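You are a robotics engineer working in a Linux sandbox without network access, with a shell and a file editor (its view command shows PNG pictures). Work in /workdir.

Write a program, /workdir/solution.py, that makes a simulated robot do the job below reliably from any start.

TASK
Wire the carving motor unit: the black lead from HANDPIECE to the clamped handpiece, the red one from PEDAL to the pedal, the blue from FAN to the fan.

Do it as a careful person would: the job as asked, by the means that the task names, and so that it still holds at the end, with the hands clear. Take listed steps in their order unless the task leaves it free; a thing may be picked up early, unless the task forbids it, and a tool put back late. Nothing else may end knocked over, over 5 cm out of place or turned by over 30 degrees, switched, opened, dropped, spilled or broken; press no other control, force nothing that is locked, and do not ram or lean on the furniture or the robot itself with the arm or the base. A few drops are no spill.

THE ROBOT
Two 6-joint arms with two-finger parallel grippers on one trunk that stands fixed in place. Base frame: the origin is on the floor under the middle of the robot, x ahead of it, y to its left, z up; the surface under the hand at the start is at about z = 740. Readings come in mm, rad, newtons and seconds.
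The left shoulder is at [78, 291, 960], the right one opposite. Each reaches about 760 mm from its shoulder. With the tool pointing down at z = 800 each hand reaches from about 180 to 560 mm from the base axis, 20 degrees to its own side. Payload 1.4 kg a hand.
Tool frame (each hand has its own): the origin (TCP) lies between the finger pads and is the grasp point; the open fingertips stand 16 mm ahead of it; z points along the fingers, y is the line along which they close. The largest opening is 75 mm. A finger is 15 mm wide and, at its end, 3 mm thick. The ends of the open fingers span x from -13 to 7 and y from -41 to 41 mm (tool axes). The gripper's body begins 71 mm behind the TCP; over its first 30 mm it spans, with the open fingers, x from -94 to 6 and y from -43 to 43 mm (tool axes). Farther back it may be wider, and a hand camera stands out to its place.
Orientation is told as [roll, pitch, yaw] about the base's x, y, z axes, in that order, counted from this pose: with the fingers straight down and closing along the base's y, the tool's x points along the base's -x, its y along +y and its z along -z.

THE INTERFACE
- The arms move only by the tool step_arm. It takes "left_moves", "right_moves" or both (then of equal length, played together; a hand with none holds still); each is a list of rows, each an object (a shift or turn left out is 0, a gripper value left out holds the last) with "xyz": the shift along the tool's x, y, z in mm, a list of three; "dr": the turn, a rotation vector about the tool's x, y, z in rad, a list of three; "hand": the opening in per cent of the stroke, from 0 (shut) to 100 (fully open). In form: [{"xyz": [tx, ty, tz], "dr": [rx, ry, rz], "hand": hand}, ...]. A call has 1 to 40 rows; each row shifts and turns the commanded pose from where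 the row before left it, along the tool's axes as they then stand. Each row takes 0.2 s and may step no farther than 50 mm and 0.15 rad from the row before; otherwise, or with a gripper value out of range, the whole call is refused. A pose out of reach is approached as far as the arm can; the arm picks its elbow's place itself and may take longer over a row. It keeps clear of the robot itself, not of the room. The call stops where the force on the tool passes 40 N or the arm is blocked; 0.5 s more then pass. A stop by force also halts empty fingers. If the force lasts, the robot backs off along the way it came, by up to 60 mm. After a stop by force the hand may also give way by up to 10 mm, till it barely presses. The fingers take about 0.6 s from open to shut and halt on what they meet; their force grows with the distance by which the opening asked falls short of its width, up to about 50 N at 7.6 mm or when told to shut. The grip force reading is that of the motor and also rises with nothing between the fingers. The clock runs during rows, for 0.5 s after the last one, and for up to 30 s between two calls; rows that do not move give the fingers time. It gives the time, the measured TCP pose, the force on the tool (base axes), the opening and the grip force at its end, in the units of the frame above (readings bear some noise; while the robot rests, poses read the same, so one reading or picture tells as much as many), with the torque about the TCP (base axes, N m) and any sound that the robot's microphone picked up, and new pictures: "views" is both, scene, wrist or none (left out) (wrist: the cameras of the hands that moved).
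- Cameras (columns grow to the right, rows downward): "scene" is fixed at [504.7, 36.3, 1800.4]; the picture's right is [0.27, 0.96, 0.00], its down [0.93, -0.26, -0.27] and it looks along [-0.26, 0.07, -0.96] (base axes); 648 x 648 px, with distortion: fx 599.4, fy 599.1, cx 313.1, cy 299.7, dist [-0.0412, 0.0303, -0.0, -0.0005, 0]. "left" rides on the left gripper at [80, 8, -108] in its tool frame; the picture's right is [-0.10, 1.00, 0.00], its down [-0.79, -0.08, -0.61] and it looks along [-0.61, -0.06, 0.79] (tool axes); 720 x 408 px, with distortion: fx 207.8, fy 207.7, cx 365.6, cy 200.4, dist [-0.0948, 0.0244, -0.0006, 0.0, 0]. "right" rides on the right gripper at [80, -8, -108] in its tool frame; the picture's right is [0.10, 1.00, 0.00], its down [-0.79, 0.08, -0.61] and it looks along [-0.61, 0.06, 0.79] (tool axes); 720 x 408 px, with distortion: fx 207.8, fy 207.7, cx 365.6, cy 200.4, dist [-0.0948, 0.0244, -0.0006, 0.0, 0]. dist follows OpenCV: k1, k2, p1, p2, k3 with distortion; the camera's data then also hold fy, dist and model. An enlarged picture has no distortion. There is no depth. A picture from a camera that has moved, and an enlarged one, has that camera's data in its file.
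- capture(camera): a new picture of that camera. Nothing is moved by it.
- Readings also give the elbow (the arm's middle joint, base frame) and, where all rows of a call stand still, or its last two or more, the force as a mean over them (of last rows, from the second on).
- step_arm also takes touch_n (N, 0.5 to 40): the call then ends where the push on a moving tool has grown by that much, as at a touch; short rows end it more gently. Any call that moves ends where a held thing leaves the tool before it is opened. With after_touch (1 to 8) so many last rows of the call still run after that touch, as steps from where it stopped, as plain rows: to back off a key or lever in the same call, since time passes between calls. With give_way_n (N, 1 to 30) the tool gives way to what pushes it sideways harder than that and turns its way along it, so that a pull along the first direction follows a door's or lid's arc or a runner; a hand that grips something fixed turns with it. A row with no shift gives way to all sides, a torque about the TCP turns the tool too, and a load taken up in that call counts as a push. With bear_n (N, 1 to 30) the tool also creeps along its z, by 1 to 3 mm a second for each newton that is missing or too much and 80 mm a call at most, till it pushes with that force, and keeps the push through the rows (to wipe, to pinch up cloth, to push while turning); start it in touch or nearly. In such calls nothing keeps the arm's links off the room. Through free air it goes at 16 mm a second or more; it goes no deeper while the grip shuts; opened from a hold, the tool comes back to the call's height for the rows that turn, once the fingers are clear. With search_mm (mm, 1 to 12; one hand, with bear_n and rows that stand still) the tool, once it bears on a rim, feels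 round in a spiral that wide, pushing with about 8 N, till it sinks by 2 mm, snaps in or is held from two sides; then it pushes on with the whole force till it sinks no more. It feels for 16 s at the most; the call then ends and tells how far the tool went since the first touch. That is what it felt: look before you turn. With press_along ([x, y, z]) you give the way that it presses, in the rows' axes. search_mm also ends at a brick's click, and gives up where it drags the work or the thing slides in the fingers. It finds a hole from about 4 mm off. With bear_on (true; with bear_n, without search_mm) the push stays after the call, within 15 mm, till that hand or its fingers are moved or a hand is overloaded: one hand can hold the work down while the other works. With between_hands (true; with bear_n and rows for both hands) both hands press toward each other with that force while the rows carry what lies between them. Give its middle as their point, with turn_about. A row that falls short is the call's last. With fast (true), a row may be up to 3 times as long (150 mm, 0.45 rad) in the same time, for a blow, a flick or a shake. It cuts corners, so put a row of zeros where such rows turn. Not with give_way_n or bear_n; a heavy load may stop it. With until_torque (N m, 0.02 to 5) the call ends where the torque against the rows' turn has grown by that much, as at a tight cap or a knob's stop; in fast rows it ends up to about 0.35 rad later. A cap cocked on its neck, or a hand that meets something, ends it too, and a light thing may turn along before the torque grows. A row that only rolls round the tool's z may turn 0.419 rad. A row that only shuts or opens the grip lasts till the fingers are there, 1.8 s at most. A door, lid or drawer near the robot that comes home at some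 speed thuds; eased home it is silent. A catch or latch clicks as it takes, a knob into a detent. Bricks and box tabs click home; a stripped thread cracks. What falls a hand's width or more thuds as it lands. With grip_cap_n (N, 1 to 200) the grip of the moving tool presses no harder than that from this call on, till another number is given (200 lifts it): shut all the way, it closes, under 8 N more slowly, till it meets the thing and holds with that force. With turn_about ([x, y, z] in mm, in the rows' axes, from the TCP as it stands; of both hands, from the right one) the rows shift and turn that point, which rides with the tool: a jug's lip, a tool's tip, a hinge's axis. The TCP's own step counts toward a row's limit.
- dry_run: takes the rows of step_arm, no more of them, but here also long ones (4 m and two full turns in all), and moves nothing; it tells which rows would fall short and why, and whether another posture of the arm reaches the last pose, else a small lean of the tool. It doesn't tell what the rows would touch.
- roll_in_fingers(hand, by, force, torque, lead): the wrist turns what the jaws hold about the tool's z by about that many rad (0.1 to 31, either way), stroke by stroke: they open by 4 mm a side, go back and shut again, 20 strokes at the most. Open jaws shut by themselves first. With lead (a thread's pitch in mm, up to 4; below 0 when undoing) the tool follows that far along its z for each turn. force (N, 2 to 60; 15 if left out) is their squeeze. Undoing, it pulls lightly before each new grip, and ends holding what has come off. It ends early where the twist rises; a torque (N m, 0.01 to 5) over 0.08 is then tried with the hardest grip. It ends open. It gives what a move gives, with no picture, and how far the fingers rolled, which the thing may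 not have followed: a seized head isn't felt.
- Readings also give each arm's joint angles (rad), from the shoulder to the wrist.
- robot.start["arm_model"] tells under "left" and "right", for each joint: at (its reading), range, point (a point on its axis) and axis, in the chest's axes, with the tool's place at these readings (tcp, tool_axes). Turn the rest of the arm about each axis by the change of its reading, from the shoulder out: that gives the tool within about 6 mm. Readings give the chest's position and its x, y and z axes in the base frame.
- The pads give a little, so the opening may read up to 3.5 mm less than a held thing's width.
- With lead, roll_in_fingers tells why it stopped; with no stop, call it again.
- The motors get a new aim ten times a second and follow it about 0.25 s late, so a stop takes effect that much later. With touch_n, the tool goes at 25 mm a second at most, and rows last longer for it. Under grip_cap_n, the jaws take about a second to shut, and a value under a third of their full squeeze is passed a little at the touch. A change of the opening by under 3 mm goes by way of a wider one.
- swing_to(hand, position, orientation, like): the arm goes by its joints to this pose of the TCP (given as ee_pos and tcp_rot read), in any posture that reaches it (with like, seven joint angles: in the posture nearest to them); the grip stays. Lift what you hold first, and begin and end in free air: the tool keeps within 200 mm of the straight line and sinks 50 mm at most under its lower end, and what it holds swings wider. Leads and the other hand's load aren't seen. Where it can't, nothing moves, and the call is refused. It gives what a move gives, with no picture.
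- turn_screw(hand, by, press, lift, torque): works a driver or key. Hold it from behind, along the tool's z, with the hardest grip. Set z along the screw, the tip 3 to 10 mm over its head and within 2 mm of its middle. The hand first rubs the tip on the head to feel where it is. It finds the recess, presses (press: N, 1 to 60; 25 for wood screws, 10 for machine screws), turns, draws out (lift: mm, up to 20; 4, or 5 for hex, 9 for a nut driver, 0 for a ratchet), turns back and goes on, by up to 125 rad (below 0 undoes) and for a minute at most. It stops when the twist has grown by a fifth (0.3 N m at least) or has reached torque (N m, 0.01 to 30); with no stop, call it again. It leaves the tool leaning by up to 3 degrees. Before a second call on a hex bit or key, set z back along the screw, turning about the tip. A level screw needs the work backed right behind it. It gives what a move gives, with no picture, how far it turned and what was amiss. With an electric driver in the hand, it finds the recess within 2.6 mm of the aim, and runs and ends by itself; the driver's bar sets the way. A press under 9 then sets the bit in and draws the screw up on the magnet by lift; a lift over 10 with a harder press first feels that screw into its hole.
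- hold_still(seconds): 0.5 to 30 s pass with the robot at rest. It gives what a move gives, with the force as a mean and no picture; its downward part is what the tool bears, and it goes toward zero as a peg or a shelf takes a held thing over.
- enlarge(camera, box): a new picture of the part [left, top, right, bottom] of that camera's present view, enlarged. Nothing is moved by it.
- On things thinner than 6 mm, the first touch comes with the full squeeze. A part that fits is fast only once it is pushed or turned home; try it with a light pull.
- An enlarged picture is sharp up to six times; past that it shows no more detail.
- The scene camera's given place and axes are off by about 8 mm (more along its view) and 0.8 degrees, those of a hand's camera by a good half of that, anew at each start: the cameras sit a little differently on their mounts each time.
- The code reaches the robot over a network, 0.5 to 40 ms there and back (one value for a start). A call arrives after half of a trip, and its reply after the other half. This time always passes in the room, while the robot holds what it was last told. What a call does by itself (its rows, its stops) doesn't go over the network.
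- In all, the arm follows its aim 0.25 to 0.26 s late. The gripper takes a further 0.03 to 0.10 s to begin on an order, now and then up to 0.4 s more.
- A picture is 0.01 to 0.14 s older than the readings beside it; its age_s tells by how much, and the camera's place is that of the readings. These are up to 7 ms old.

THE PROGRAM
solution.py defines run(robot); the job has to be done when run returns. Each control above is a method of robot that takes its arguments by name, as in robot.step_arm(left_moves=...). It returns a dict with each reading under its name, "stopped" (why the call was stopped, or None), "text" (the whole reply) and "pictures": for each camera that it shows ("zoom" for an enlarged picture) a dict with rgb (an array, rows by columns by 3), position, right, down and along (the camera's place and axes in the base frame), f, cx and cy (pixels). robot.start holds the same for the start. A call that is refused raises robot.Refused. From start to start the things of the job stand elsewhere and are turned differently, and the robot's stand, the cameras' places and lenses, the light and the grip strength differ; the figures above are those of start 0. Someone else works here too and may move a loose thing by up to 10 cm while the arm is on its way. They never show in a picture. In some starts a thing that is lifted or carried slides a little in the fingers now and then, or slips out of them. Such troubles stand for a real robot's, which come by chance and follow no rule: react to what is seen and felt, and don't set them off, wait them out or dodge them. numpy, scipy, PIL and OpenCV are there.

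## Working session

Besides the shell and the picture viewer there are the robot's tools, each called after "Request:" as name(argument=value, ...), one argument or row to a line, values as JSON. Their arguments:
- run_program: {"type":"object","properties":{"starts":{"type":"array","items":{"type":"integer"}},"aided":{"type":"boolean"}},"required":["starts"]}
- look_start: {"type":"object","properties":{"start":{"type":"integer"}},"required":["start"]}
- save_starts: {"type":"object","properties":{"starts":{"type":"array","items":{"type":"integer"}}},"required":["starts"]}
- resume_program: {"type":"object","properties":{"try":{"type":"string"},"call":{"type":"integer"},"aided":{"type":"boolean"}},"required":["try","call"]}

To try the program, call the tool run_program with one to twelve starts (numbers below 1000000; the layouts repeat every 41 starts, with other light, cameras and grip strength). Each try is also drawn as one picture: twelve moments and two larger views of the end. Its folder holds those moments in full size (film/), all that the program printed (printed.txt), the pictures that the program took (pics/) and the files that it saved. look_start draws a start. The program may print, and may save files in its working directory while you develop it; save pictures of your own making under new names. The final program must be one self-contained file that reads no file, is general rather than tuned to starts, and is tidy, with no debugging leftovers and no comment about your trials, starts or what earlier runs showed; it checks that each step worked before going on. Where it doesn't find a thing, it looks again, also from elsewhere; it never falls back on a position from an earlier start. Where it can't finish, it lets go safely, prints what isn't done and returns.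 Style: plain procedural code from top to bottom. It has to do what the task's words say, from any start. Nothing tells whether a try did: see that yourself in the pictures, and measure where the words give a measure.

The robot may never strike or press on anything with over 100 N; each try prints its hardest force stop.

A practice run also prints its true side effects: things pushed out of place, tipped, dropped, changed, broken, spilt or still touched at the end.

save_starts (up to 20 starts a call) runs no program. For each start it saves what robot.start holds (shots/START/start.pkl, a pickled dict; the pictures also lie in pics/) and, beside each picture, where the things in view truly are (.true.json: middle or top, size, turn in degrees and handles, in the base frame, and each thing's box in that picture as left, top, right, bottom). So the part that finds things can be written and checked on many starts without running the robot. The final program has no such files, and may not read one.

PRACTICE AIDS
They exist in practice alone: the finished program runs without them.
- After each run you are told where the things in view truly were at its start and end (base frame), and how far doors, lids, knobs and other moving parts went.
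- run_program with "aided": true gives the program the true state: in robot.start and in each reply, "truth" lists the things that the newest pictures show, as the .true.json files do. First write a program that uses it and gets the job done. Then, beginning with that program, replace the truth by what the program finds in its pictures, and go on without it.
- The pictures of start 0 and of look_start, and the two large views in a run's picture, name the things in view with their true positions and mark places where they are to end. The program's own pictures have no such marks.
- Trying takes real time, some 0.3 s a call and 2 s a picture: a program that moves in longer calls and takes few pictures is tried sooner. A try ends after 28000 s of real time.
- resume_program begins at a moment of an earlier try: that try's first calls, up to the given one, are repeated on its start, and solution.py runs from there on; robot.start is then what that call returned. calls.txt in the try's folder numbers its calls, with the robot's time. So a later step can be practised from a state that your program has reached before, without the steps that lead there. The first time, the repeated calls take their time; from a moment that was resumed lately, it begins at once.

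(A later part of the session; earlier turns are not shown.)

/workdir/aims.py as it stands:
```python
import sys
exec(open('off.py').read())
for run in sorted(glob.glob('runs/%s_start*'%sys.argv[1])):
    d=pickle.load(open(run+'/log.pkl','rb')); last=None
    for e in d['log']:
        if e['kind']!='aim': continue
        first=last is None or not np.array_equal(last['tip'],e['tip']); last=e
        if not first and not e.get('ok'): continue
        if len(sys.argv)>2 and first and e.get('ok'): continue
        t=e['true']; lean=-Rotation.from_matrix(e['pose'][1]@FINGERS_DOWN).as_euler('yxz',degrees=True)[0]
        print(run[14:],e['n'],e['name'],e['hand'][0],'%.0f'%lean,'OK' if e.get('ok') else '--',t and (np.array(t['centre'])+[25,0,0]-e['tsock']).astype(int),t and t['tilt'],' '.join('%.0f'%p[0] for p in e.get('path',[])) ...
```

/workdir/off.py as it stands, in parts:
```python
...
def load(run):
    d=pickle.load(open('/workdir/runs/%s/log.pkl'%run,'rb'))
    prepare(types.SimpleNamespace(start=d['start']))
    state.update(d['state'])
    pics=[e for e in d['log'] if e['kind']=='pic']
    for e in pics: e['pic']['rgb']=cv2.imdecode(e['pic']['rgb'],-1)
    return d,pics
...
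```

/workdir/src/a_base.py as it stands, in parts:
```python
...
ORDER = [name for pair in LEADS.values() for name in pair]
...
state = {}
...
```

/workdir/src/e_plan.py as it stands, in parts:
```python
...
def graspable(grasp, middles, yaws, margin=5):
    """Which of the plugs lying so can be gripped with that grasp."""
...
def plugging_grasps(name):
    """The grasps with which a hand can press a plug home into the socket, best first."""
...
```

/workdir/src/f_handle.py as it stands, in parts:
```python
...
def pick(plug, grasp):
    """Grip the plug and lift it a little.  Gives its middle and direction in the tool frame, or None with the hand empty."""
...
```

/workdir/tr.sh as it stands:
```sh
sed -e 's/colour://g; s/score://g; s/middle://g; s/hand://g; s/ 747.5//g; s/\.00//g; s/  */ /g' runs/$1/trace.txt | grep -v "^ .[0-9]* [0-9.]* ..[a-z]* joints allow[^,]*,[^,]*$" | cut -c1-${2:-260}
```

Request:
run_program(
  starts=[0,1,4,8,10,14,17,19],
  aided=true,
)

```text
start 0: the program ran to its end; ended at 549 s after 323 calls; force stops 2, the hardest at 40 N; side effects: none; picture: runs/017_start0/film.png
truly, at the start (base frame, mm): red lead middle [308.0, -14.0, 743.0]; red plug middle [330.0, 215.0, 747.0], turned -1.0 degrees; red plug middle [287.0, -243.0, 747.0], turned 16.0 degrees; blue lead middle [368.0, 225.0, 743.0]; blue plug middle [312.0, 448.0, 747.0], turned 104.0 degrees; blue plug middle [425.0, 2.0, 748.0], turned -75.0 degrees; black lead middle [406.0, -18.0, 743.0]; black plug middle [420.0, 211.0, 747.0], turned 97.0 degrees; black plug middle [395.0, -248.0, 747.0], turned 79.0 degrees; carving motor unit middle [521.0, 110.0, 800.0], turned -90.0 degrees; clamped handpiece middle [504.0, -100.0, 772.0], turned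 -90.0 degrees; dust fan middle [529.0, 370.0, 837.0], turned -90.0 degrees; speed pedal middle [516.0, -240.0, 765.0], turned -90.0 degrees
truly, at the end (base frame, mm): red lead middle [346.0, -82.0, 752.0]; red plug middle [443.0, 32.0, 779.0], turned 26.0 degrees; red plug middle [435.0, -239.0, 763.0], turned 109.0 degrees; blue lead middle [332.0, 263.0, 755.0]; blue plug middle [458.0, 335.0, 771.0], turned -13.0 degrees; blue plug middle [444.0, 188.0, 779.0], turned -150.0 degrees; black lead middle [325.0, -18.0, 757.0]; black plug middle [443.0, 110.0, 779.0], turned 24.0 degrees; black plug middle [410.0, -101.0, 784.0], turned 161.0 degrees; gold ball burr middle [325.0, 595.0, 770.0], turned -90.0 degrees; dust fan middle [530.0, 370.0, 837.0], turned -90.0 degrees; blue taper burr middle [325.0, 635.0, 771.0], turned -90.0 degrees; pierced panel middle [360.0, -650.0, 794.0], turned 0.0 degrees; burr block middle [325.0, 635.0, 750.0], turned -90.0 degrees; lantern post middle [243.0, -700.0, 810.0], turned 0.0 degrees; collet spindle middle [325.0, 675.0, 789.0], turned -90.0 degrees
t=549 maps 10 presses [1, 1, 1, 1, 1, 1]
real 737 s, cpu 27 s, pics 74

start 1: the program ran to its end; ended at 529 s after 315 calls; force stops 0; side effects: none; picture: runs/017_start1/film.png
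truly, at the start (base frame, mm): red lead middle [409.0, -129.0, 743.0]; red plug middle [429.0, 100.0, 747.0], turned -1.0 degrees; red plug middle [389.0, -358.0, 747.0], turned 16.0 degrees; blue lead middle [359.0, -17.0, 744.0]; blue plug middle [348.0, 211.0, 747.0], turned -39.0 degrees; blue plug middle [361.0, -246.0, 747.0], turned -105.0 degrees; black lead middle [355.0, 42.0, 743.0]; black plug middle [414.0, 263.0, 747.0], turned -90.0 degrees; black plug middle [296.0, -180.0, 747.0], turned -77.0 degrees; gold ball burr middle [325.0, 445.0, 770.0], turned -90.0 degrees; blue taper burr middle [325.0, 485.0, 771.0], turned -90.0 degrees; collet spindle middle [325.0, 525.0, 789.0], turned -90.0 degrees; burr block middle [325.0, 485.0, 750.0], turned -90.0 degrees; ribbed lock ring middle [170.0, 450.0, 755.0], turned -90.0 degrees; nose tip middle [200.0, 525.0, 745.0], turned -90.0 degrees; clamped handpiece middle [504.0, -250.0, 772.0], turned -90.0 degrees
truly, at the end (base frame, mm): red lead middle [337.0, -258.0, 752.0]; red plug middle [443.0, -118.0, 779.0], turned 11.0 degrees; red plug middle [434.0, -390.0, 762.0], turned 157.0 degrees; blue lead middle [333.0, 111.0, 754.0]; blue plug middle [458.0, 185.0, 771.0], turned -13.0 degrees; blue plug middle [444.0, 38.0, 779.0], turned -174.0 degrees; black lead middle [325.0, -127.0, 764.0]; black plug middle [444.0, -40.0, 780.0], turned -48.0 degrees; black plug middle [410.0, -250.0, 784.0], turned 90.0 degrees; gold ball burr middle [325.0, 445.0, 770.0], turned -90.0 degrees; blue taper burr middle [325.0, 485.0, 771.0], turned -90.0 degrees; collet spindle middle [325.0, 525.0, 789.0], turned -90.0 degrees; burr block middle [325.0, 485.0, 750.0], turned -90.0 degrees; ribbed lock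 ring middle [170.0, 450.0, 755.0], turned -90.0 degrees; nose tip middle [200.0, 525.0, 745.0], turned -90.0 degrees; speed pedal middle [517.0, -390.0, 765.0], turned -90.0 degrees
t=529 maps 9 presses [1, 1, 1, 1, 1, 1]
real 677 s, cpu 26 s, pics 71

start 4: the program ran to its end; ended at 520 s after 308 calls; force stops 1, the hardest at 40 N; side effects: none; picture: runs/017_start4/film.png
truly, at the start (base frame, mm): red lead middle [384.0, -159.0, 743.0]; red plug middle [386.0, 71.0, 747.0], turned 4.0 degrees; red plug middle [382.0, -388.0, 747.0], turned 21.0 degrees; blue lead middle [463.0, 63.0, 743.0]; blue plug middle [455.0, 292.0, 747.0], turned 105.0 degrees; blue plug middle [471.0, -167.0, 747.0], turned 120.0 degrees; black lead middle [343.0, 42.0, 743.0]; black plug middle [334.0, 272.0, 747.0], turned 95.0 degrees; black plug middle [351.0, -188.0, 747.0], turned 39.0 degrees; gold ball burr middle [375.0, 445.0, 770.0], turned -90.0 degrees; blue taper burr middle [375.0, 485.0, 771.0], turned -90.0 degrees; ribbed lock ring middle [220.0, 450.0, 755.0], turned -90.0 degrees; collet spindle middle [375.0, 525.0, 789.0], turned -90.0 degrees; burr block middle [375.0, 485.0, 750.0], turned -90.0 degrees; nose tip middle [250.0, 525.0, 745.0], turned -90.0 degrees; drive coupling middle [150.0, 530.0, 750.0], turned -90.0 degrees
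truly, at the end (base frame, mm): red lead middle [388.0, -255.0, 753.0]; red plug middle [493.0, -117.0, 779.0], turned -62.0 degrees; red plug middle [484.0, -390.0, 763.0], turned -173.0 degrees; blue lead middle [382.0, 110.0, 756.0]; blue plug middle [507.0, 185.0, 772.0], turned -6.0 degrees; blue plug middle [494.0, 38.0, 779.0], turned 157.0 degrees; black lead middle [366.0, -139.0, 758.0]; black plug middle [491.0, -39.0, 780.0], turned 108.0 degrees; black plug middle [460.0, -250.0, 784.0], turned -178.0 degrees; gold ball burr middle [375.0, 445.0, 770.0], turned -90.0 degrees; ribbed lock ring middle [220.0, 450.0, 755.0], turned -90.0 degrees; blue taper burr middle [375.0, 485.0, 771.0], turned -90.0 degrees; collet spindle middle [375.0, 525.0, 789.0], turned -90.0 degrees; burr block middle [375.0, 485.0, 750.0], turned -90.0 degrees; speed pedal middle [567.0, -390.0, 765.0], turned -90.0 degrees; dust fan middle [579.0, 220.0, 837.0], turned -90.0 degrees
t=520 maps 9 presses [1, 1, 1, 1, 1, 1]
real 625 s, cpu 27 s, pics 71

start 8: the program ran to its end; ended at 498 s after 298 calls; force stops 0; side effects: none; picture: runs/017_start8/film.png
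truly, at the start (base frame, mm): red lead middle [387.0, -61.0, 745.0]; red plug middle [411.0, 157.0, 749.0], turned 2.0 degrees; red plug middle [356.0, -282.0, 747.0], turned -168.0 degrees; blue lead middle [393.0, 71.0, 743.0]; blue plug middle [428.0, 294.0, 747.0], turned -102.0 degrees; blue plug middle [384.0, -151.0, 747.0], turned 116.0 degrees; black lead middle [413.0, -44.0, 743.0]; black plug middle [378.0, 181.0, 748.0], turned -77.0 degrees; black plug middle [421.0, -272.0, 747.0], turned 58.0 degrees; gold ball burr middle [325.0, 495.0, 770.0], turned -90.0 degrees; blue taper burr middle [325.0, 535.0, 771.0], turned -90.0 degrees; collet spindle middle [325.0, 575.0, 789.0], turned -90.0 degrees; burr block middle [325.0, 535.0, 750.0], turned -90.0 degrees; ribbed lock ring middle [170.0, 500.0, 755.0], turned -90.0 degrees; clamped handpiece middle [504.0, -200.0, 772.0], turned -90.0 degrees; nose tip middle [200.0, 575.0, 745.0], turned -90.0 degrees
truly, at the end (base frame, mm): red lead middle [339.0, -202.0, 750.0]; red plug middle [443.0, -68.0, 779.0], turned -7.0 degrees; red plug middle [434.0, -340.0, 763.0], turned 178.0 degrees; blue lead middle [332.0, 161.0, 755.0]; blue plug middle [458.0, 235.0, 771.0], turned -11.0 degrees; blue plug middle [443.0, 88.0, 779.0], turned 173.0 degrees; black lead middle [342.0, -125.0, 762.0]; black plug middle [443.0, 9.0, 780.0], turned 109.0 degrees; black plug middle [411.0, -201.0, 785.0], turned -9.0 degrees; gold ball burr middle [325.0, 495.0, 770.0], turned -90.0 degrees; blue taper burr middle [325.0, 535.0, 771.0], turned -90.0 degrees; ribbed lock ring middle [170.0, 500.0, 755.0], turned -90.0 degrees; collet spindle middle [325.0, 575.0, 789.0], turned -90.0 degrees; burr block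 middle [325.0, 535.0, 750.0], turned -90.0 degrees; nose tip middle [200.0, 575.0, 745.0], turned -90.0 degrees; dust fan middle [529.0, 270.0, 837.0], turned -90.0 degrees
t=498 maps 9 presses [1, 1, 1, 1, 1, 1]
real 676 s, cpu 28 s, pics 70

start 10: the program ran to its end; ended at 668 s after 407 calls; force stops 2, the hardest at 40 N; side effects: none; picture: runs/017_start10/film.png
truly, at the start (base frame, mm): red lead middle [459.0, -196.0, 743.0]; red plug middle [435.0, 32.0, 747.0], turned 45.0 degrees; red plug middle [477.0, -424.0, 747.0], turned -98.0 degrees; blue lead middle [495.0, 26.0, 743.0]; blue plug middle [493.0, 256.0, 747.0], turned 93.0 degrees; blue plug middle [498.0, -204.0, 747.0], turned -172.0 degrees; black lead middle [429.0, -48.0, 744.0]; black plug middle [391.0, 178.0, 747.0], turned -47.0 degrees; black plug middle [507.0, -262.0, 748.0], turned -62.0 degrees; ribbed lock ring middle [270.0, 450.0, 755.0], turned -90.0 degrees; gold ball burr middle [425.0, 445.0, 770.0], turned -90.0 degrees; blue taper burr middle [425.0, 485.0, 771.0], turned -90.0 degrees; collet spindle middle [425.0, 525.0, 789.0], turned -90.0 degrees; nose tip middle [300.0, 525.0, 745.0], turned -90.0 degrees; burr block middle [425.0, 485.0, 750.0], turned -90.0 degrees; drive coupling middle [200.0, 530.0, 750.0], turned -90.0 degrees
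truly, at the end (base frame, mm): red lead middle [437.0, -256.0, 754.0]; red plug middle [544.0, -117.0, 780.0], turned -4.0 degrees; red plug middle [535.0, -390.0, 763.0], turned -166.0 degrees; blue lead middle [433.0, 112.0, 754.0]; blue plug middle [558.0, 185.0, 771.0], turned -1.0 degrees; blue plug middle [544.0, 39.0, 779.0], turned -158.0 degrees; black lead middle [417.0, -149.0, 757.0]; black plug middle [544.0, -39.0, 779.0], turned -38.0 degrees; black plug middle [510.0, -249.0, 785.0], turned 165.0 degrees; ribbed lock ring middle [270.0, 450.0, 755.0], turned -90.0 degrees; gold ball burr middle [425.0, 445.0, 770.0], turned -90.0 degrees; nose tip middle [300.0, 525.0, 745.0], turned -90.0 degrees; drive coupling middle [200.0, 530.0, 750.0], turned -90.0 degrees; blue taper burr middle [425.0, 485.0, 771.0], turned -90.0 degrees; collet spindle middle [425.0, 525.0, 789.0], turned -90.0 degrees; burr block middle [425.0, 485.0, 750.0], turned -90.0 degrees
t=668 maps 9 presses [1, 1, 6, 1, 1, 1]
real 767 s, cpu 31 s, pics 81

start 14: the program ran to its end; ended at 763 s after 460 calls; force stops 3, the hardest at 40 N; side effects: none; picture: runs/017_start14/film.png
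truly, at the start (base frame, mm): red lead middle [484.0, 82.0, 743.0]; red plug middle [434.0, 307.0, 747.0], turned 90.0 degrees; red plug middle [512.0, -145.0, 747.0], turned 81.0 degrees; blue lead middle [430.0, 212.0, 744.0]; blue plug middle [380.0, 436.0, 747.0], turned -31.0 degrees; blue plug middle [479.0, -12.0, 747.0], turned -106.0 degrees; black lead middle [405.0, 230.0, 743.0]; black plug middle [418.0, 459.0, 747.0], turned -102.0 degrees; black plug middle [392.0, 1.0, 747.0], turned 30.0 degrees; lantern post middle [297.0, -650.0, 810.0], turned 0.0 degrees; lantern post middle [343.0, -650.0, 810.0], turned 0.0 degrees; pierced panel middle [460.0, -600.0, 794.0], turned 0.0 degrees; pierced panel middle [460.0, -630.0, 794.0], turned 0.0 degrees; pierced panel middle [460.0, -660.0, 794.0], turned 0.0 degrees; post block middle [320.0, -695.0, 752.0], turned -90.0 degrees; lantern post middle [343.0, -740.0, 810.0], turned 0.0 degrees
truly, at the end (base frame, mm): red lead middle [437.0, -56.0, 754.0]; red plug middle [544.0, 82.0, 780.0], turned 55.0 degrees; red plug middle [534.0, -189.0, 763.0], turned 159.0 degrees; blue lead middle [432.0, 311.0, 753.0]; blue plug middle [558.0, 385.0, 771.0], turned 8.0 degrees; blue plug middle [543.0, 238.0, 778.0], turned 179.0 degrees; black lead middle [416.0, 65.0, 758.0]; black plug middle [543.0, 160.0, 780.0], turned -14.0 degrees; black plug middle [510.0, -50.0, 784.0], turned -157.0 degrees; lantern post middle [297.0, -650.0, 810.0], turned 0.0 degrees; lantern post middle [343.0, -650.0, 810.0], turned 0.0 degrees; pierced panel middle [460.0, -600.0, 794.0], turned 0.0 degrees; ribbed lock ring middle [270.0, 650.0, 755.0], turned -90.0 degrees; pierced panel middle [460.0, -630.0,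 794.0], turned 0.0 degrees; gold ball burr middle [425.0, 645.0, 770.0], turned -90.0 degrees; pierced panel middle [460.0, -660.0, 794.0], turned 0.0 degrees
t=763 maps 11 presses [2, 2, 1, 1, 6, 1]
real 873 s, cpu 34 s, pics 89

start 17: the program ran to its end; ended at 821 s after 486 calls; force stops 1, the hardest at 40 N; side effects: none; picture: runs/017_start17/film.png
truly, at the start (base frame, mm): red lead middle [327.0, -102.0, 743.0]; red plug middle [376.0, 122.0, 747.0], turned 85.0 degrees; red plug middle [271.0, -325.0, 747.0], turned 77.0 degrees; blue lead middle [301.0, 219.0, 743.0]; blue plug middle [333.0, 447.0, 747.0], turned 77.0 degrees; blue plug middle [266.0, -8.0, 747.0], turned -124.0 degrees; black lead middle [323.0, -31.0, 744.0]; black plug middle [279.0, 195.0, 748.0], turned -79.0 degrees; black plug middle [358.0, -258.0, 747.0], turned -60.0 degrees; clamped handpiece middle [454.0, -100.0, 772.0], turned -90.0 degrees; speed pedal middle [466.0, -240.0, 765.0], turned -90.0 degrees; carving motor unit middle [471.0, 110.0, 800.0], turned -90.0 degrees; dust fan middle [479.0, 370.0, 837.0], turned -90.0 degrees
truly, at the end (base frame, mm): red lead middle [287.0, -106.0, 753.0]; red plug middle [394.0, 32.0, 779.0], turned 5.0 degrees; red plug middle [384.0, -240.0, 763.0], turned -177.0 degrees; blue lead middle [242.0, 289.0, 747.0]; blue plug middle [408.0, 335.0, 771.0], turned 2.0 degrees; blue plug middle [277.0, 143.0, 747.0], turned -110.0 degrees; black lead middle [268.0, -3.0, 759.0]; black plug middle [392.0, 110.0, 780.0], turned -132.0 degrees; black plug middle [360.0, -100.0, 784.0], turned 169.0 degrees; dust fan middle [479.0, 370.0, 837.0], turned -90.0 degrees; gold ball burr middle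 [275.0, 595.0, 770.0], turned -90.0 degrees; blue taper burr middle [275.0, 635.0, 771.0], turned -90.0 degrees; pierced panel middle [310.0, -650.0, 794.0], turned 0.0 degrees; burr block middle [275.0, 635.0, 750.0], turned -90.0 degrees; pierced panel middle [310.0, -680.0, 794.0], turned 0.0 degrees; ribbed lock ring middle [120.0, 600.0, 755.0], turned -90.0 degrees
Not done: no plug is in the socket FAN
t=821 maps 17 presses [4, 1, 1, 1, 0, 1]
real 964 s, cpu 44 s, pics 104

start 19: the program ran to its end; ended at 894 s after 517 calls; force stops 0; side effects: none; picture: runs/017_start19/film.png
truly, at the start (base frame, mm): red lead middle [354.0, 11.0, 744.0]; red plug middle [322.0, 238.0, 747.0], turned -83.0 degrees; red plug middle [372.0, -219.0, 747.0], turned 53.0 degrees; blue lead middle [346.0, 125.0, 743.0]; blue plug middle [387.0, 350.0, 747.0], turned 99.0 degrees; blue plug middle [304.0, -101.0, 747.0], turned -138.0 degrees; black lead middle [275.0, -5.0, 743.0]; black plug middle [290.0, 224.0, 747.0], turned 90.0 degrees; black plug middle [259.0, -234.0, 747.0], turned 59.0 degrees; carving motor unit middle [471.0, 110.0, 800.0], turned -90.0 degrees; clamped handpiece middle [454.0, -100.0, 772.0], turned -90.0 degrees; speed pedal middle [466.0, -240.0, 765.0], turned -90.0 degrees; dust fan middle [479.0, 370.0, 837.0], turned -90.0 degrees
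truly, at the end (base frame, mm): red lead middle [287.0, -106.0, 754.0]; red plug middle [394.0, 32.0, 780.0], turned 60.0 degrees; red plug middle [383.0, -241.0, 763.0], turned 180.0 degrees; blue lead middle [254.0, 273.0, 747.0]; blue plug middle [409.0, 334.0, 771.0], turned -10.0 degrees; blue plug middle [314.0, 134.0, 747.0], turned 68.0 degrees; black lead middle [273.0, 13.0, 757.0]; black plug middle [392.0, 109.0, 779.0], turned 33.0 degrees; black plug middle [361.0, -100.0, 785.0], turned 156.0 degrees; dust fan middle [479.0, 370.0, 837.0], turned -90.0 degrees; gold ball burr middle [275.0, 595.0, 770.0], turned -90.0 degrees; blue taper burr middle [275.0, 635.0, 771.0], turned -90.0 degrees; pierced panel middle [310.0, -650.0, 794.0], turned 0.0 degrees; burr block middle [275.0, 635.0, 750.0], turned -90.0 degrees; collet spindle middle [275.0, 675.0, 789.0], turned -90.0 degrees; pierced panel middle [310.0, -680.0, 794.0], turned 0.0 degrees
Not done: no plug is in the socket FAN
t=894 maps 17 presses [1, 1, 1, 5, 0, 2]
real 1068 s, cpu 47 s, pics 109
```

```bash
cd /workdir && python maps.py 2 1 017.17:1-16 && cp tmp/m.png tmp/m1.png && python maps.py 2 1 017.19:1-16 && python aims.py 017 x
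```

```text
10 185 PEDAL r 46 -- [-80  29 -33] 90 -3 0 2 6 7 10 13 15 17 17 [1. 3.]
14 64 handpiece l 38 -- [-4 -2  0] 92 -1 -1 -0 0 2 4 8 5 [6. 3.]
14 77 handpiece l 38 OK [-2 -1  2] 92 -2 -1 -1 -0 0 3 3 5 5 9 14 8 5 8 [6. 3.]
14 146 HANDPIECE l 48 -- [-3 -2  2] 90 -3 -1 -0 -0 1 2 3 4 3 4 4 5 -0 [2. 6.]
14 162 HANDPIECE l 48 OK [-4 -1  3] 90 -2 -1 -0 0 1 3 5 7 9 8 8 8 [4. 4.]
14 331 FAN l 46 -- [-81  -7 -33] 90 -2 -0 4 8 9 10 14 17 19 21 [2. 3.]
17 109 HANDPIECE r 47 -- [-14  -2   3] 93 -3 -1 2 4 7 9 9 10 11 12 13 14 14 14 16 16 9 [5. 3.]
17 173 HANDPIECE r 47 OK [-14  -3   3] 93 -2 -1 2 5 7 9 9 11 12 14 15 18 22 16 14 15 [7. 2.]
19 172 pedal r 30 -- [-5  1  0] 92 -4 -0 2 3 2 4 6 10 8 8 [1. 2.]
19 236 pedal r 30 OK [-6  0 -4] 92 -1 0 2 2 2 4 7 14 10 10 10 [2. 4.]
19 327 fan l 53 -- [0 1 2] 94 -4 -2 -1 -1 0 1 4 4 0 [4. 4.]
19 341 fan l 53 OK [-2  2  5] 94 -5 -1 -1 -0 0 2 2 3 9 8 8 8 [2. 6.]
```

View /workdir/tmp/m1.png

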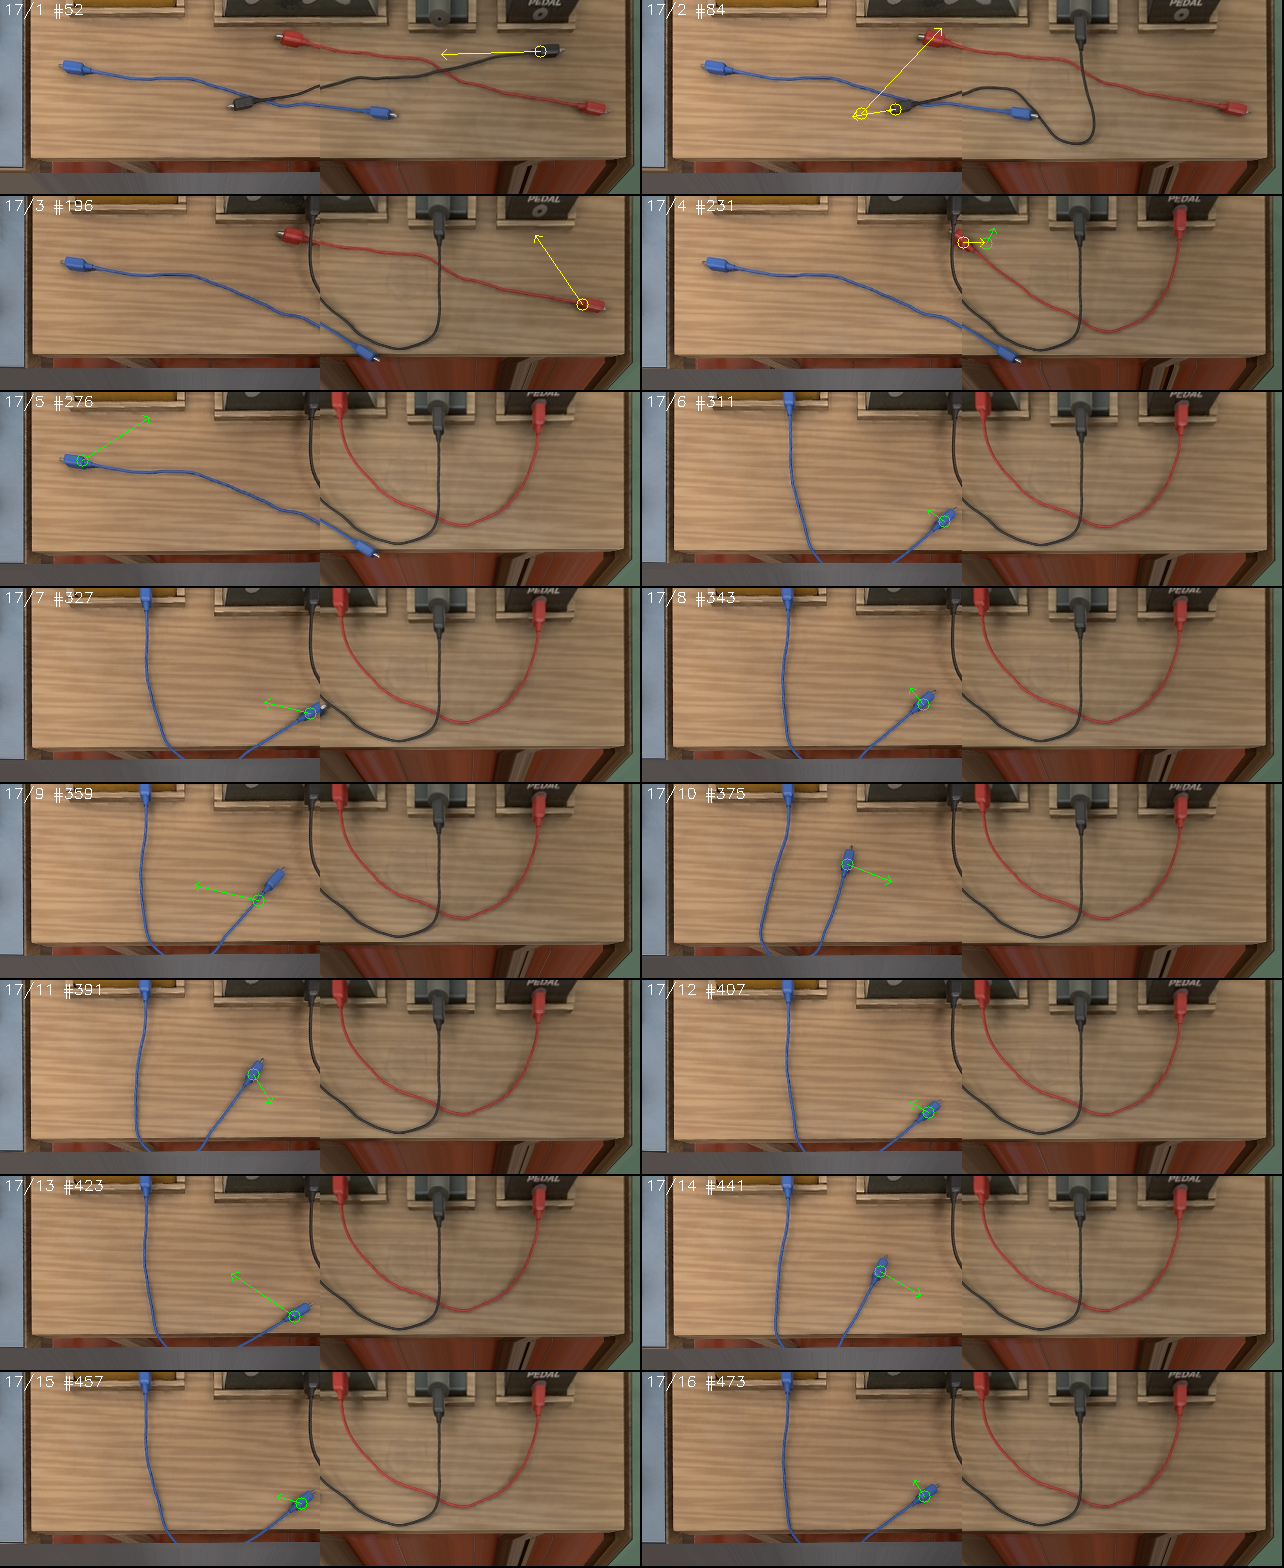

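View /workdir/tmp/m.png

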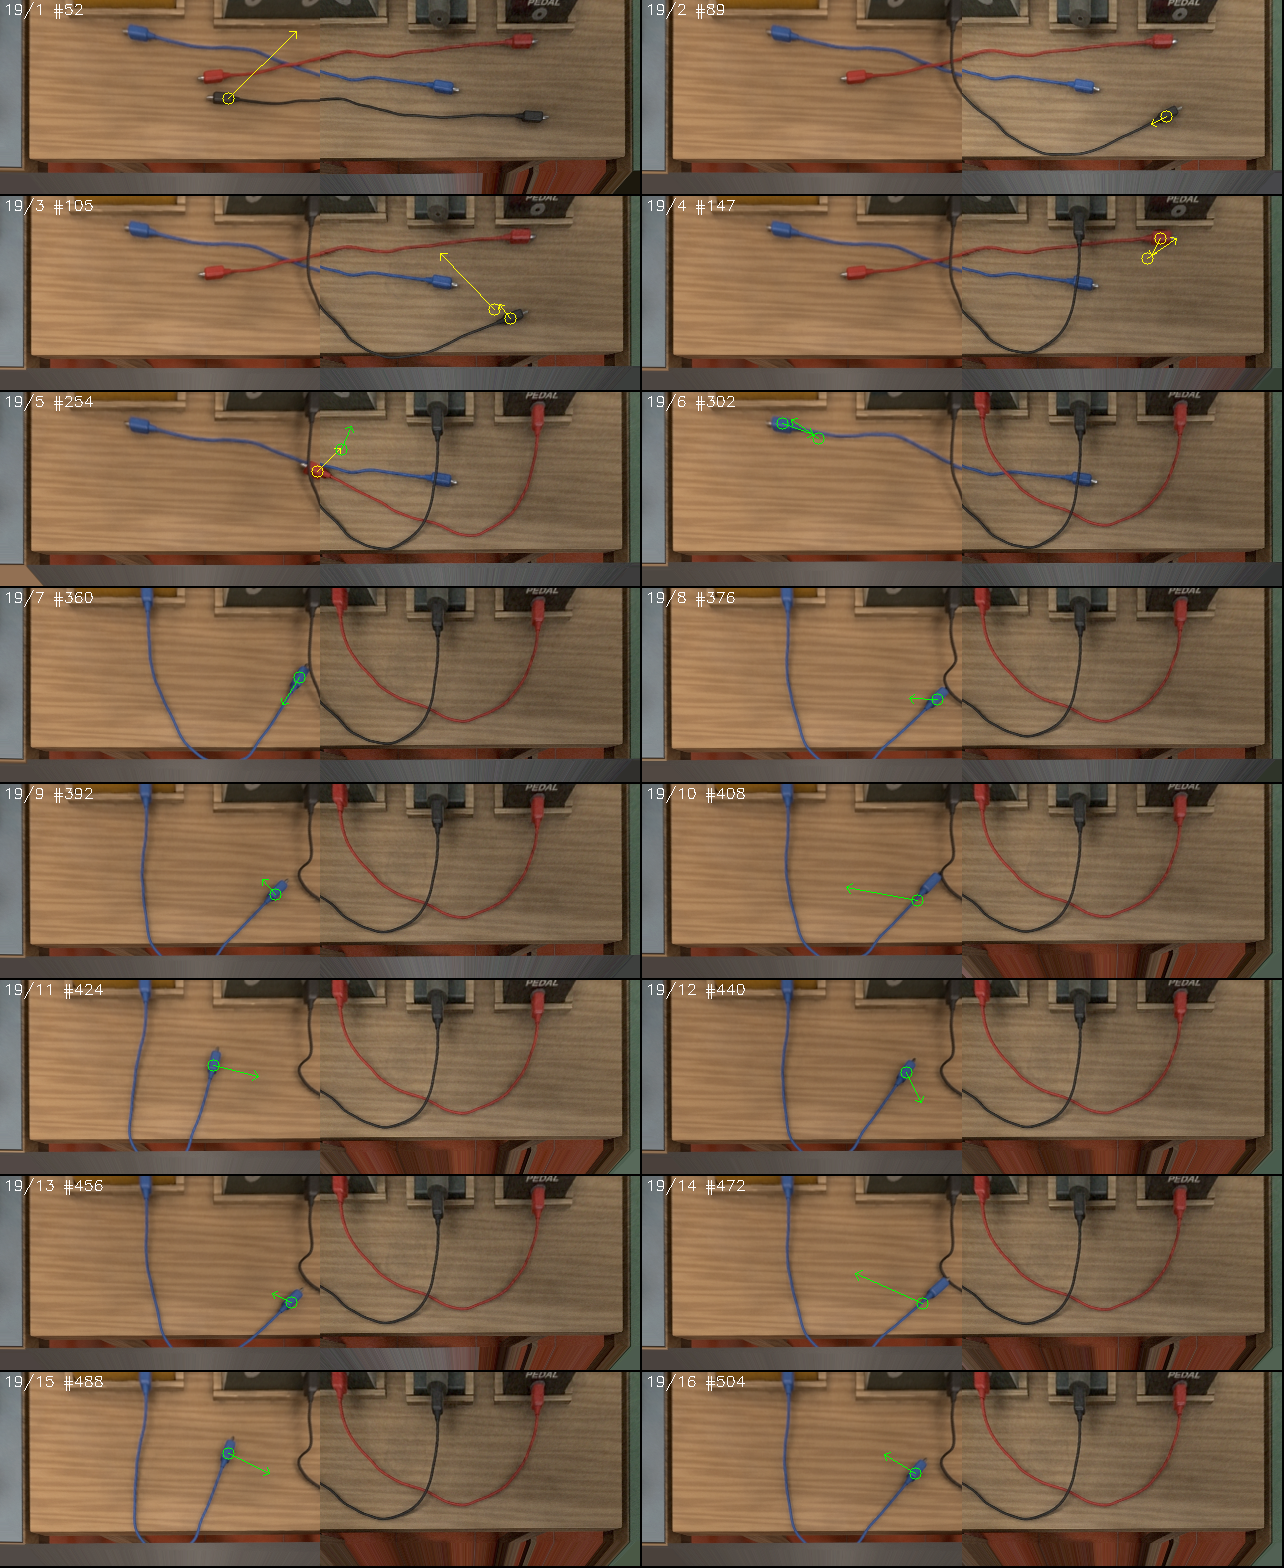

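```bash
cd /workdir && cat > nud.py <<'EOF'
import re,glob,sys,numpy as np
pat=r'middle:\[\s*(\S+)\s+(\S+)\s+\S+\s*\],yaw:([-\d.]+)'
for f in sorted(sum([glob.glob('runs/%s_*/trace.txt'%a) for a in sys.argv[1:]],[])):
    L=open(f).read().split('\n'); plan=None
    for l in L:
        if 'next_socket' in l: name=l.split()[-1]; plan=None
        if 'plan_shift' in l and re.search(pat,l): plan=np.array(re.search(pat,l).groups(),float); picked=False; n=l.split()[0]
        if plan is None: continue
        if ' pick(' in l:
            picked='None' not in l
            if not picked: print(f[5:-10],n,name,'pick failed'); plan=None
        if 'look_near' in l:
            m=re.search(pat,l); v=m and np.array(m.groups(),float)
            if not picked: a=v
            else:
                h=np.radians(a[2]); R=np.array([[np.cos(h),np.sin(h),0],[-np.sin(h),np.cos(h),0],[0,0,1]])
                print(f[5:-10].replace('_start','.'),n,name,a.astype(int),'plan',(R@(plan-a)).astype(int),'got',m and (R@(v-a)).astype(int)); plan=None
EOF
python nud.py 017 | tr -s ' '; cat > t28.py <<'EOF'
exec(open('off.py').read())
d,pics=load('017_start19')
for name in ('FAN','HANDPIECE','handpiece','pedal','fan'):
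    state['plugged']=set(ORDER[:ORDER.index(name)])
    G=plugging_grasps(name); s=state['sockets'][name]; print(name,s)
    for yaw in (-90,-75,-60,-45,-30,-15,0,15,30,45,60,75,90):
        xs=np.arange(220,s[0],5); ok=np.any([graspable(g,[[x,s[1],747.5] for x in xs],[yaw]*len(xs)) for g in G],0)
        print('%d:%s'%(yaw,'%d-%d'%(xs[ok].min(),xs[ok].max()) if ok.any() else '-'),end=' ')
    print()
EOF
python t28.py
```

```text
017.0 #85 HANDPIECE [414 196 90] plan [-16 0 -46] got [ -25 -1 -207]
017.0 #133 pedal [ 283 -249 -96] plan [27 24 18] got [24 16 16]
017.0 #177 PEDAL [328 96 85] plan [-31 -74 -60] got [-30 -77 -60]
017.0 #277 FAN [290 84 -61] plan [-10 79 15] got [-5 76 25]
017_start1 #84 handpiece pick failed
017.1 #91 handpiece [ 310 -161 -87] plan [-10 2 31] got [-11 1 19]
017.1 #174 PEDAL [407 -65 87] plan [-52 1 -48] got [-53 6 -46]
017.1 #221 fan [347 220 88] plan [-12 -23 -31] got [ -6 -22 -19]
017.1 #266 FAN [318 -41 -48] plan [ 0 75 31] got [ 2 77 31]
017.10 #84 handpiece [ 506 -279 -30] plan [ 0 -25 -15] got [ -1 -27 -15]
017.10 #159 PEDAL [444 -60 60] plan [-50 -3 -30] got [-23 -16 -19]
017.10 #265 PEDAL [448 -76 51] plan [-52 -29 -45] got [-55 -25 -34]
017.10 #312 fan [487 258 90] plan [-13 0 -30] got [ 0 7 -21]
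017.10 #360 FAN [478 -37 -24] plan [-1 49 15] got [-8 58 16]
017_start14 #98 HANDPIECE pick failed
017_start14 #110 HANDPIECE pick failed
017.14 #123 HANDPIECE [427 307 76] plan [ -1 -74 -31] got [ 0 -75 -31]
017.14 #181 pedal [ 502 -152 -94] plan [-15 -1 31] got [-17 0 18]
017.14 #226 PEDAL [461 148 94] plan [-33 3 -48] got [-33 -5 -48]
017.14 #305 FAN [425 144 -91] plan [-85 18 34] got [-82 16 57]
017.14 #411 FAN [444 229 -30] plan [-1 26 15] got [-2 23 16]
017.17 #84 HANDPIECE [262 176 103] plan [66 -5 -1] got [67 -3 0]
017.17 #231 PEDAL [363 86 51] plan [-27 -25 -45] got [-22 -26 -34]
017.17 #311 FAN [235 107 -46] plan [ -8 27 -46] got [ 10 -4 -10]
017.17 #327 FAN [239 95 -57] plan [-49 51 -30] got [-29 36 7]
017.17 #343 FAN [253 138 -48] plan [ 1 28 -30] got [ 9 27 6]
017.17 #375 FAN [310 252 -15] plan [ -9 -72 -60] got [ -3 -77 -21]
017.17 #391 FAN [286 180 -36] plan [-21 -47 -58] got [-17 -72 -13]
017.17 #407 FAN [229 131 -49] plan [ -9 26 -43] got None
017.17 #441 FAN [285 204 -27] plan [ -6 -72 -73] got [ -5 -109 -22]
017.17 #457 FAN [231 107 -51] plan [-23 28 -45] got [-16 26 -4]
017.17 #473 FAN [241 135 -54] plan [ 1 28 -30] got [ 8 26 7]
017.19 #89 handpiece [ 254 -230 -63] plan [-24 0 -30] got [-21 0 -7]
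017.19 #105 handpiece [ 244 -210 -70] plan [-10 25 -13] got [-6 23 6]
017.19 #147 pedal [ 366 -222 -88] plan [-12 -27 31] got [ -6 -26 13]
017.19 #254 PEDAL [311 87 66] plan [-14 -51 -31] got [-13 -53 -31]
017.19 #302 fan [376 351 79] plan [-53 -1 -45] got [-48 1 -42]
017.19 #360 FAN [292 106 -30] plan [-51 2 -60] got [-28 -11 -18]
017.19 #376 FAN [260 111 -46] plan [-27 28 -43] got [-18 22 1]
017.19 #392 FAN [264 140 -45] plan [ 0 28 -30] got [ 10 -6 199]
017.19 #424 FAN [302 233 -16] plan [ 1 -72 -58] got [ 7 -75 -19]
017.19 #440 FAN [288 159 -36] plan [-23 -47 -58] got [-16 -61 -9]
017.19 #456 FAN [238 118 -45] plan [ -9 27 -45] got [15 9 -4]
017.19 #488 FAN [306 212 -21] plan [ -8 -71 -58] got [ -2 -74 -19]
017.19 #504 FAN [276 144 -39] plan [ -8 53 -30] got None
017.4 #83 handpiece [ 349 -261 -45] plan [109 1 1] got [112 0 3]
017.4 #162 PEDAL [384 -67 93] plan [-29 -25 -48] got [-32 -18 -46]
017.4 #206 fan [451 299 91] plan [-14 0 -46] got [ -1 4 -31]
017_start4 #252 FAN pick failed
017.4 #264 FAN [451 -14 0] plan [-2 25 13] got [-1 27 13]
017.8 #84 HANDPIECE [382 165 94] plan [-15 19 -9] got [-11 17 3]
017.8 #163 PEDAL [371 16 67] plan [ 0 25 13] got [ 6 21 7]
017.8 #211 fan [434 300 82] plan [-15 1 -43] got [ -9 -2 -30]
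017.8 #253 FAN [390 4 -27] plan [-28 24 -16] got [-32 23 -4]
FAN [401.5 186.4 780.6]
-90:220-315 -75:235-345 -60:275-370 -45:310-370 -30:330-375 -15:345-380 0:350-385 15:345-380 30:330-375 45:310-370 60:275-350 75:235-335 90:220-330 
HANDPIECE [401.4 107.4 781.2]
-90:220-350 -75:235-360 -60:275-370 -45:310-370 -30:330-375 -15:345-380 0:350-385 15:345-380 30:330-375 45:310-370 60:275-370 75:235-360 90:220-350 
handpiece [ 367.2 -102.4  785.6]
-90:220-330 -75:230-335 -60:265-325 -45:290-320 -30:310-320 -15:- 0:325-345 15:- 30:310-320 45:290-320 60:265-325 75:230-335 90:220-330 
pedal [ 393.8 -242.2  764.5]
-90:- -75:235-360 -60:270-365 -45:300-365 -30:325-370 -15:340-375 0:340-380 15:340-375 30:325-370 45:300-365 60:270-365 75:235-360 90:220-355 
fan [416.  333.8 773.1]
-90:- -75:290-355 -60:245-375 -45:275-385 -30:335-385 -15:350-395 0:350-400 15:350-395 30:335-385 45:310-385 60:275-375 75:235-370 90:255-315 
```

```bash
cd /workdir && cat > trn.sh <<'EOF'
# trn.sh run from to [width]
sh tr.sh $1 ${4:-200} | awk -v a=$2 -v b=$3 '{ if (match($1,/^#[0-9]+/)) n=substr($1,2)+0; if (n>=a && n<=b) print }' | grep -v map_bench
EOF
sh trn.sh 017_start10 159 200; echo; sh trn.sh 017_start14 318 345; echo; grep -h "N\b.*stop\|stopped" runs/017_*/trace.txt | cut -c1-150
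```

```text
#159 t=263 next_socket() -> PEDAL
#159 t=263 plan_shift(PEDAL) -> ({right,lean:15,ahead:3.50,roll:0,flip:0,lift:4}, {red,0.79,[ 421.5 -105.8 ],yaw:30})
#162 t=270 look_near(right) -> {red,0.88,[444. -60.5],yaw:60}
 true [451.0, -61.0, 747.0] 90 err [-7. 0.5 0.5]
#164 t=275 straddle() -> [444. -60.5]
#165 t=276 set_gap(right) -> 14.40
 pose ([444.3 -62.4 762.7], att[-15. -0. 59.]) tip z 5.4
#166 t=278 pick() -> ([ 1.6 0. 11.8], [-1. 0. 0.3])
 grasp ['right', 15, 3.5, 0, 0, 4.0]
#169 t=284 set_gap(right) -> 28.40
 pose ([ 419.7 -106. 759.5], att[-16. -0. 30.]) tip z 2.2
#171 t=286 look_near(right) -> {red,0.92,[446.5 -89.3],yaw:40.50}
 true [450.0, -88.0, 747.0] 90 err [-3.5 -1.3 0.5]
#173 t=288 look_near(right) -> {red,0.92,[448. -87.3],yaw:40.50}
 true [450.0, -88.0, 747.0] 90 err [-2. 0.7 0.5]
#177 t=299 straddle() -> [449.3 -86.1 746.3]
 #178 299.4 ['stopped in row 1 (right hand): the force on the tool passed its limit at 40 N (the readings are from after the stop); the commanded pose is now the measured one']
#178 t=299 set_gap(right) -> 19.20
 pose ([439.8 -96.1 758.5], att[-45. -0. 40.]) tip z 2.2
#179 t=301 pick() -> ([-3.6 0. 15.8], [-0.7 0. 0.7])
 grasp ['right', 44, 15, 0, 0, 0]
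#183 t=306 sight_socket(right, PEDAL) -> [ 558.8 -119.7 780.9]
#185 t=313 line_up(right) -> 0.79
 true tip [-80.5 29. -33. ] 90 model [-8.8 -0.5 0.7]
#196 t=324 press_home(right) -> False
 path -2.6,-1,0 0.0,0,1 2.1,-1,-0 5.6,0,2 7.0,1,3 9.9,1,2 12.8,1,3 15.5,-0,3 16.5,0,3 17.3,-0,1
#199 t=331 line_up(right) -> 0.78
 true tip [-80.5 29. -33. ] 90 model [-9.2 -1.9 5. ]

#319 t=550 look_near(left) -> {blue,0.92,[445.8 228.6],yaw:-33}
 true [451.0, 229.0, 747.0] 90 err [-5.2 -0.4 0.5]
 #322 556.2 ['stopped in row 7 (left hand): the force on the tool passed its limit at 40 N (the readings are from after the stop); the commanded pose is now the measured one']
#323 t=559 straddle() -> [447.5 227.3 745.9]
 #324 559.5 ['stopped in row 1 (left hand): the force on the tool passed its limit at 40 N (the readings are from after the stop); the commanded pose is now the measured one']
#324 t=560 set_gap(left) -> 17.40
 pose ([435.3 237.2 758. ], att[-45. 0. -33.]) tip z 1.7
#325 t=561 pick() -> ([-4.3 -0. 17.9], [-0.7 0. 0.7])
 grasp ['left', 44, 15, 0, 0, 0]
#329 t=566 sight_socket(left, FAN) -> [552.5 238.2 780.7]
#331 t=573 line_up(left) -> 1
 true tip [-81.5 -7. -33. ] 90 model [-8.7 0.5 -0.1]
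#342 t=584 press_home(left) -> False
 path -2.2,0,2 -0.2,-0,1 3.7,-1,3 7.5,0,3 8.8,-0,3 10.5,1,1 14.3,1,1 16.8,2,2 19.0,1,2 21.2,1,3
#345 t=591 line_up(left) -> 0.60
 true tip [-81.5 -7. -33. ] 90 model [-7.1 1.2 4. ]

   #293 503.2 ['stopped in row 5 (left hand): the force on the tool passed its limit at 40 N (the readings are from after the stop); the commanded pos
   #295 507.6 ['stopped in row 6 (left hand): the force on the tool passed its limit at 40 N (the readings are from after the stop); the commanded pos
   #165 280.4 ['heard: snap', 'stopped in row 4 (right hand): the arm was blocked; the commanded pose is now the measured one']
   #115 191.5 ['heard: snap', 'stopped in row 4 (right hand): the arm was blocked; the commanded pose is now the measured one']
   #178 299.4 ['stopped in row 1 (right hand): the force on the tool passed its limit at 40 N (the readings are from after the stop); the commanded po
   #283 459.2 ['stopped in row 7 (right hand): the force on the tool passed its limit at 40 N (the readings are from after the stop); the commanded po
   #172 285.2 ['heard: snap', 'stopped in row 4 (left hand): the arm was blocked; the commanded pose is now the measured one']
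   #322 556.2 ['stopped in row 7 (left hand): the force on the tool passed its limit at 40 N (the readings are from after the stop); the commanded pos
   #324 559.5 ['stopped in row 1 (left hand): the force on the tool passed its limit at 40 N (the readings are from after the stop); the commanded pos
   #428 712.7 ['stopped in row 7 (left hand): the force on the tool passed its limit at 40 N (the readings are from after the stop); the commanded pos
   #222 344.7 ['heard: snap', 'stopped in row 4 (right hand): the arm was blocked; the commanded pose is now the measured one']
   #281 443.6 ['stopped in row 7 (left hand): the force on the tool passed its limit at 40 N (the readings are from after the stop); the commanded pos
   #182 302.3 ['stopped in row 4 (right hand): the arm was blocked; the commanded pose is now the measured one']
   #199 329.7 ['stopped in row 4 (right hand): the arm was blocked; the commanded pose is now the measured one']
   #215 355.4 ['stopped in row 4 (right hand): the arm was blocked; the commanded pose is now the measured one']
   #232 382.8 ['stopped in row 4 (right hand): the arm was blocked; the commanded pose is now the measured one']
   #336 560.6 ['stopped in row 4 (left hand): the arm was blocked; the commanded pose is now the measured one']
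   #351 583.8 ['heard: snap', 'stopped in row 4 (left hand): the arm was blocked; the commanded pose is now the measured one']
   #118 199.1 ['heard: snap', 'stopped in row 4 (right hand): the arm was blocked; the commanded pose is now the measured one']
   #178 302.8 ['stopped in row 5 (right hand): the force on the tool passed its limit at 40 N (the readings are from after the stop); the commanded po
```

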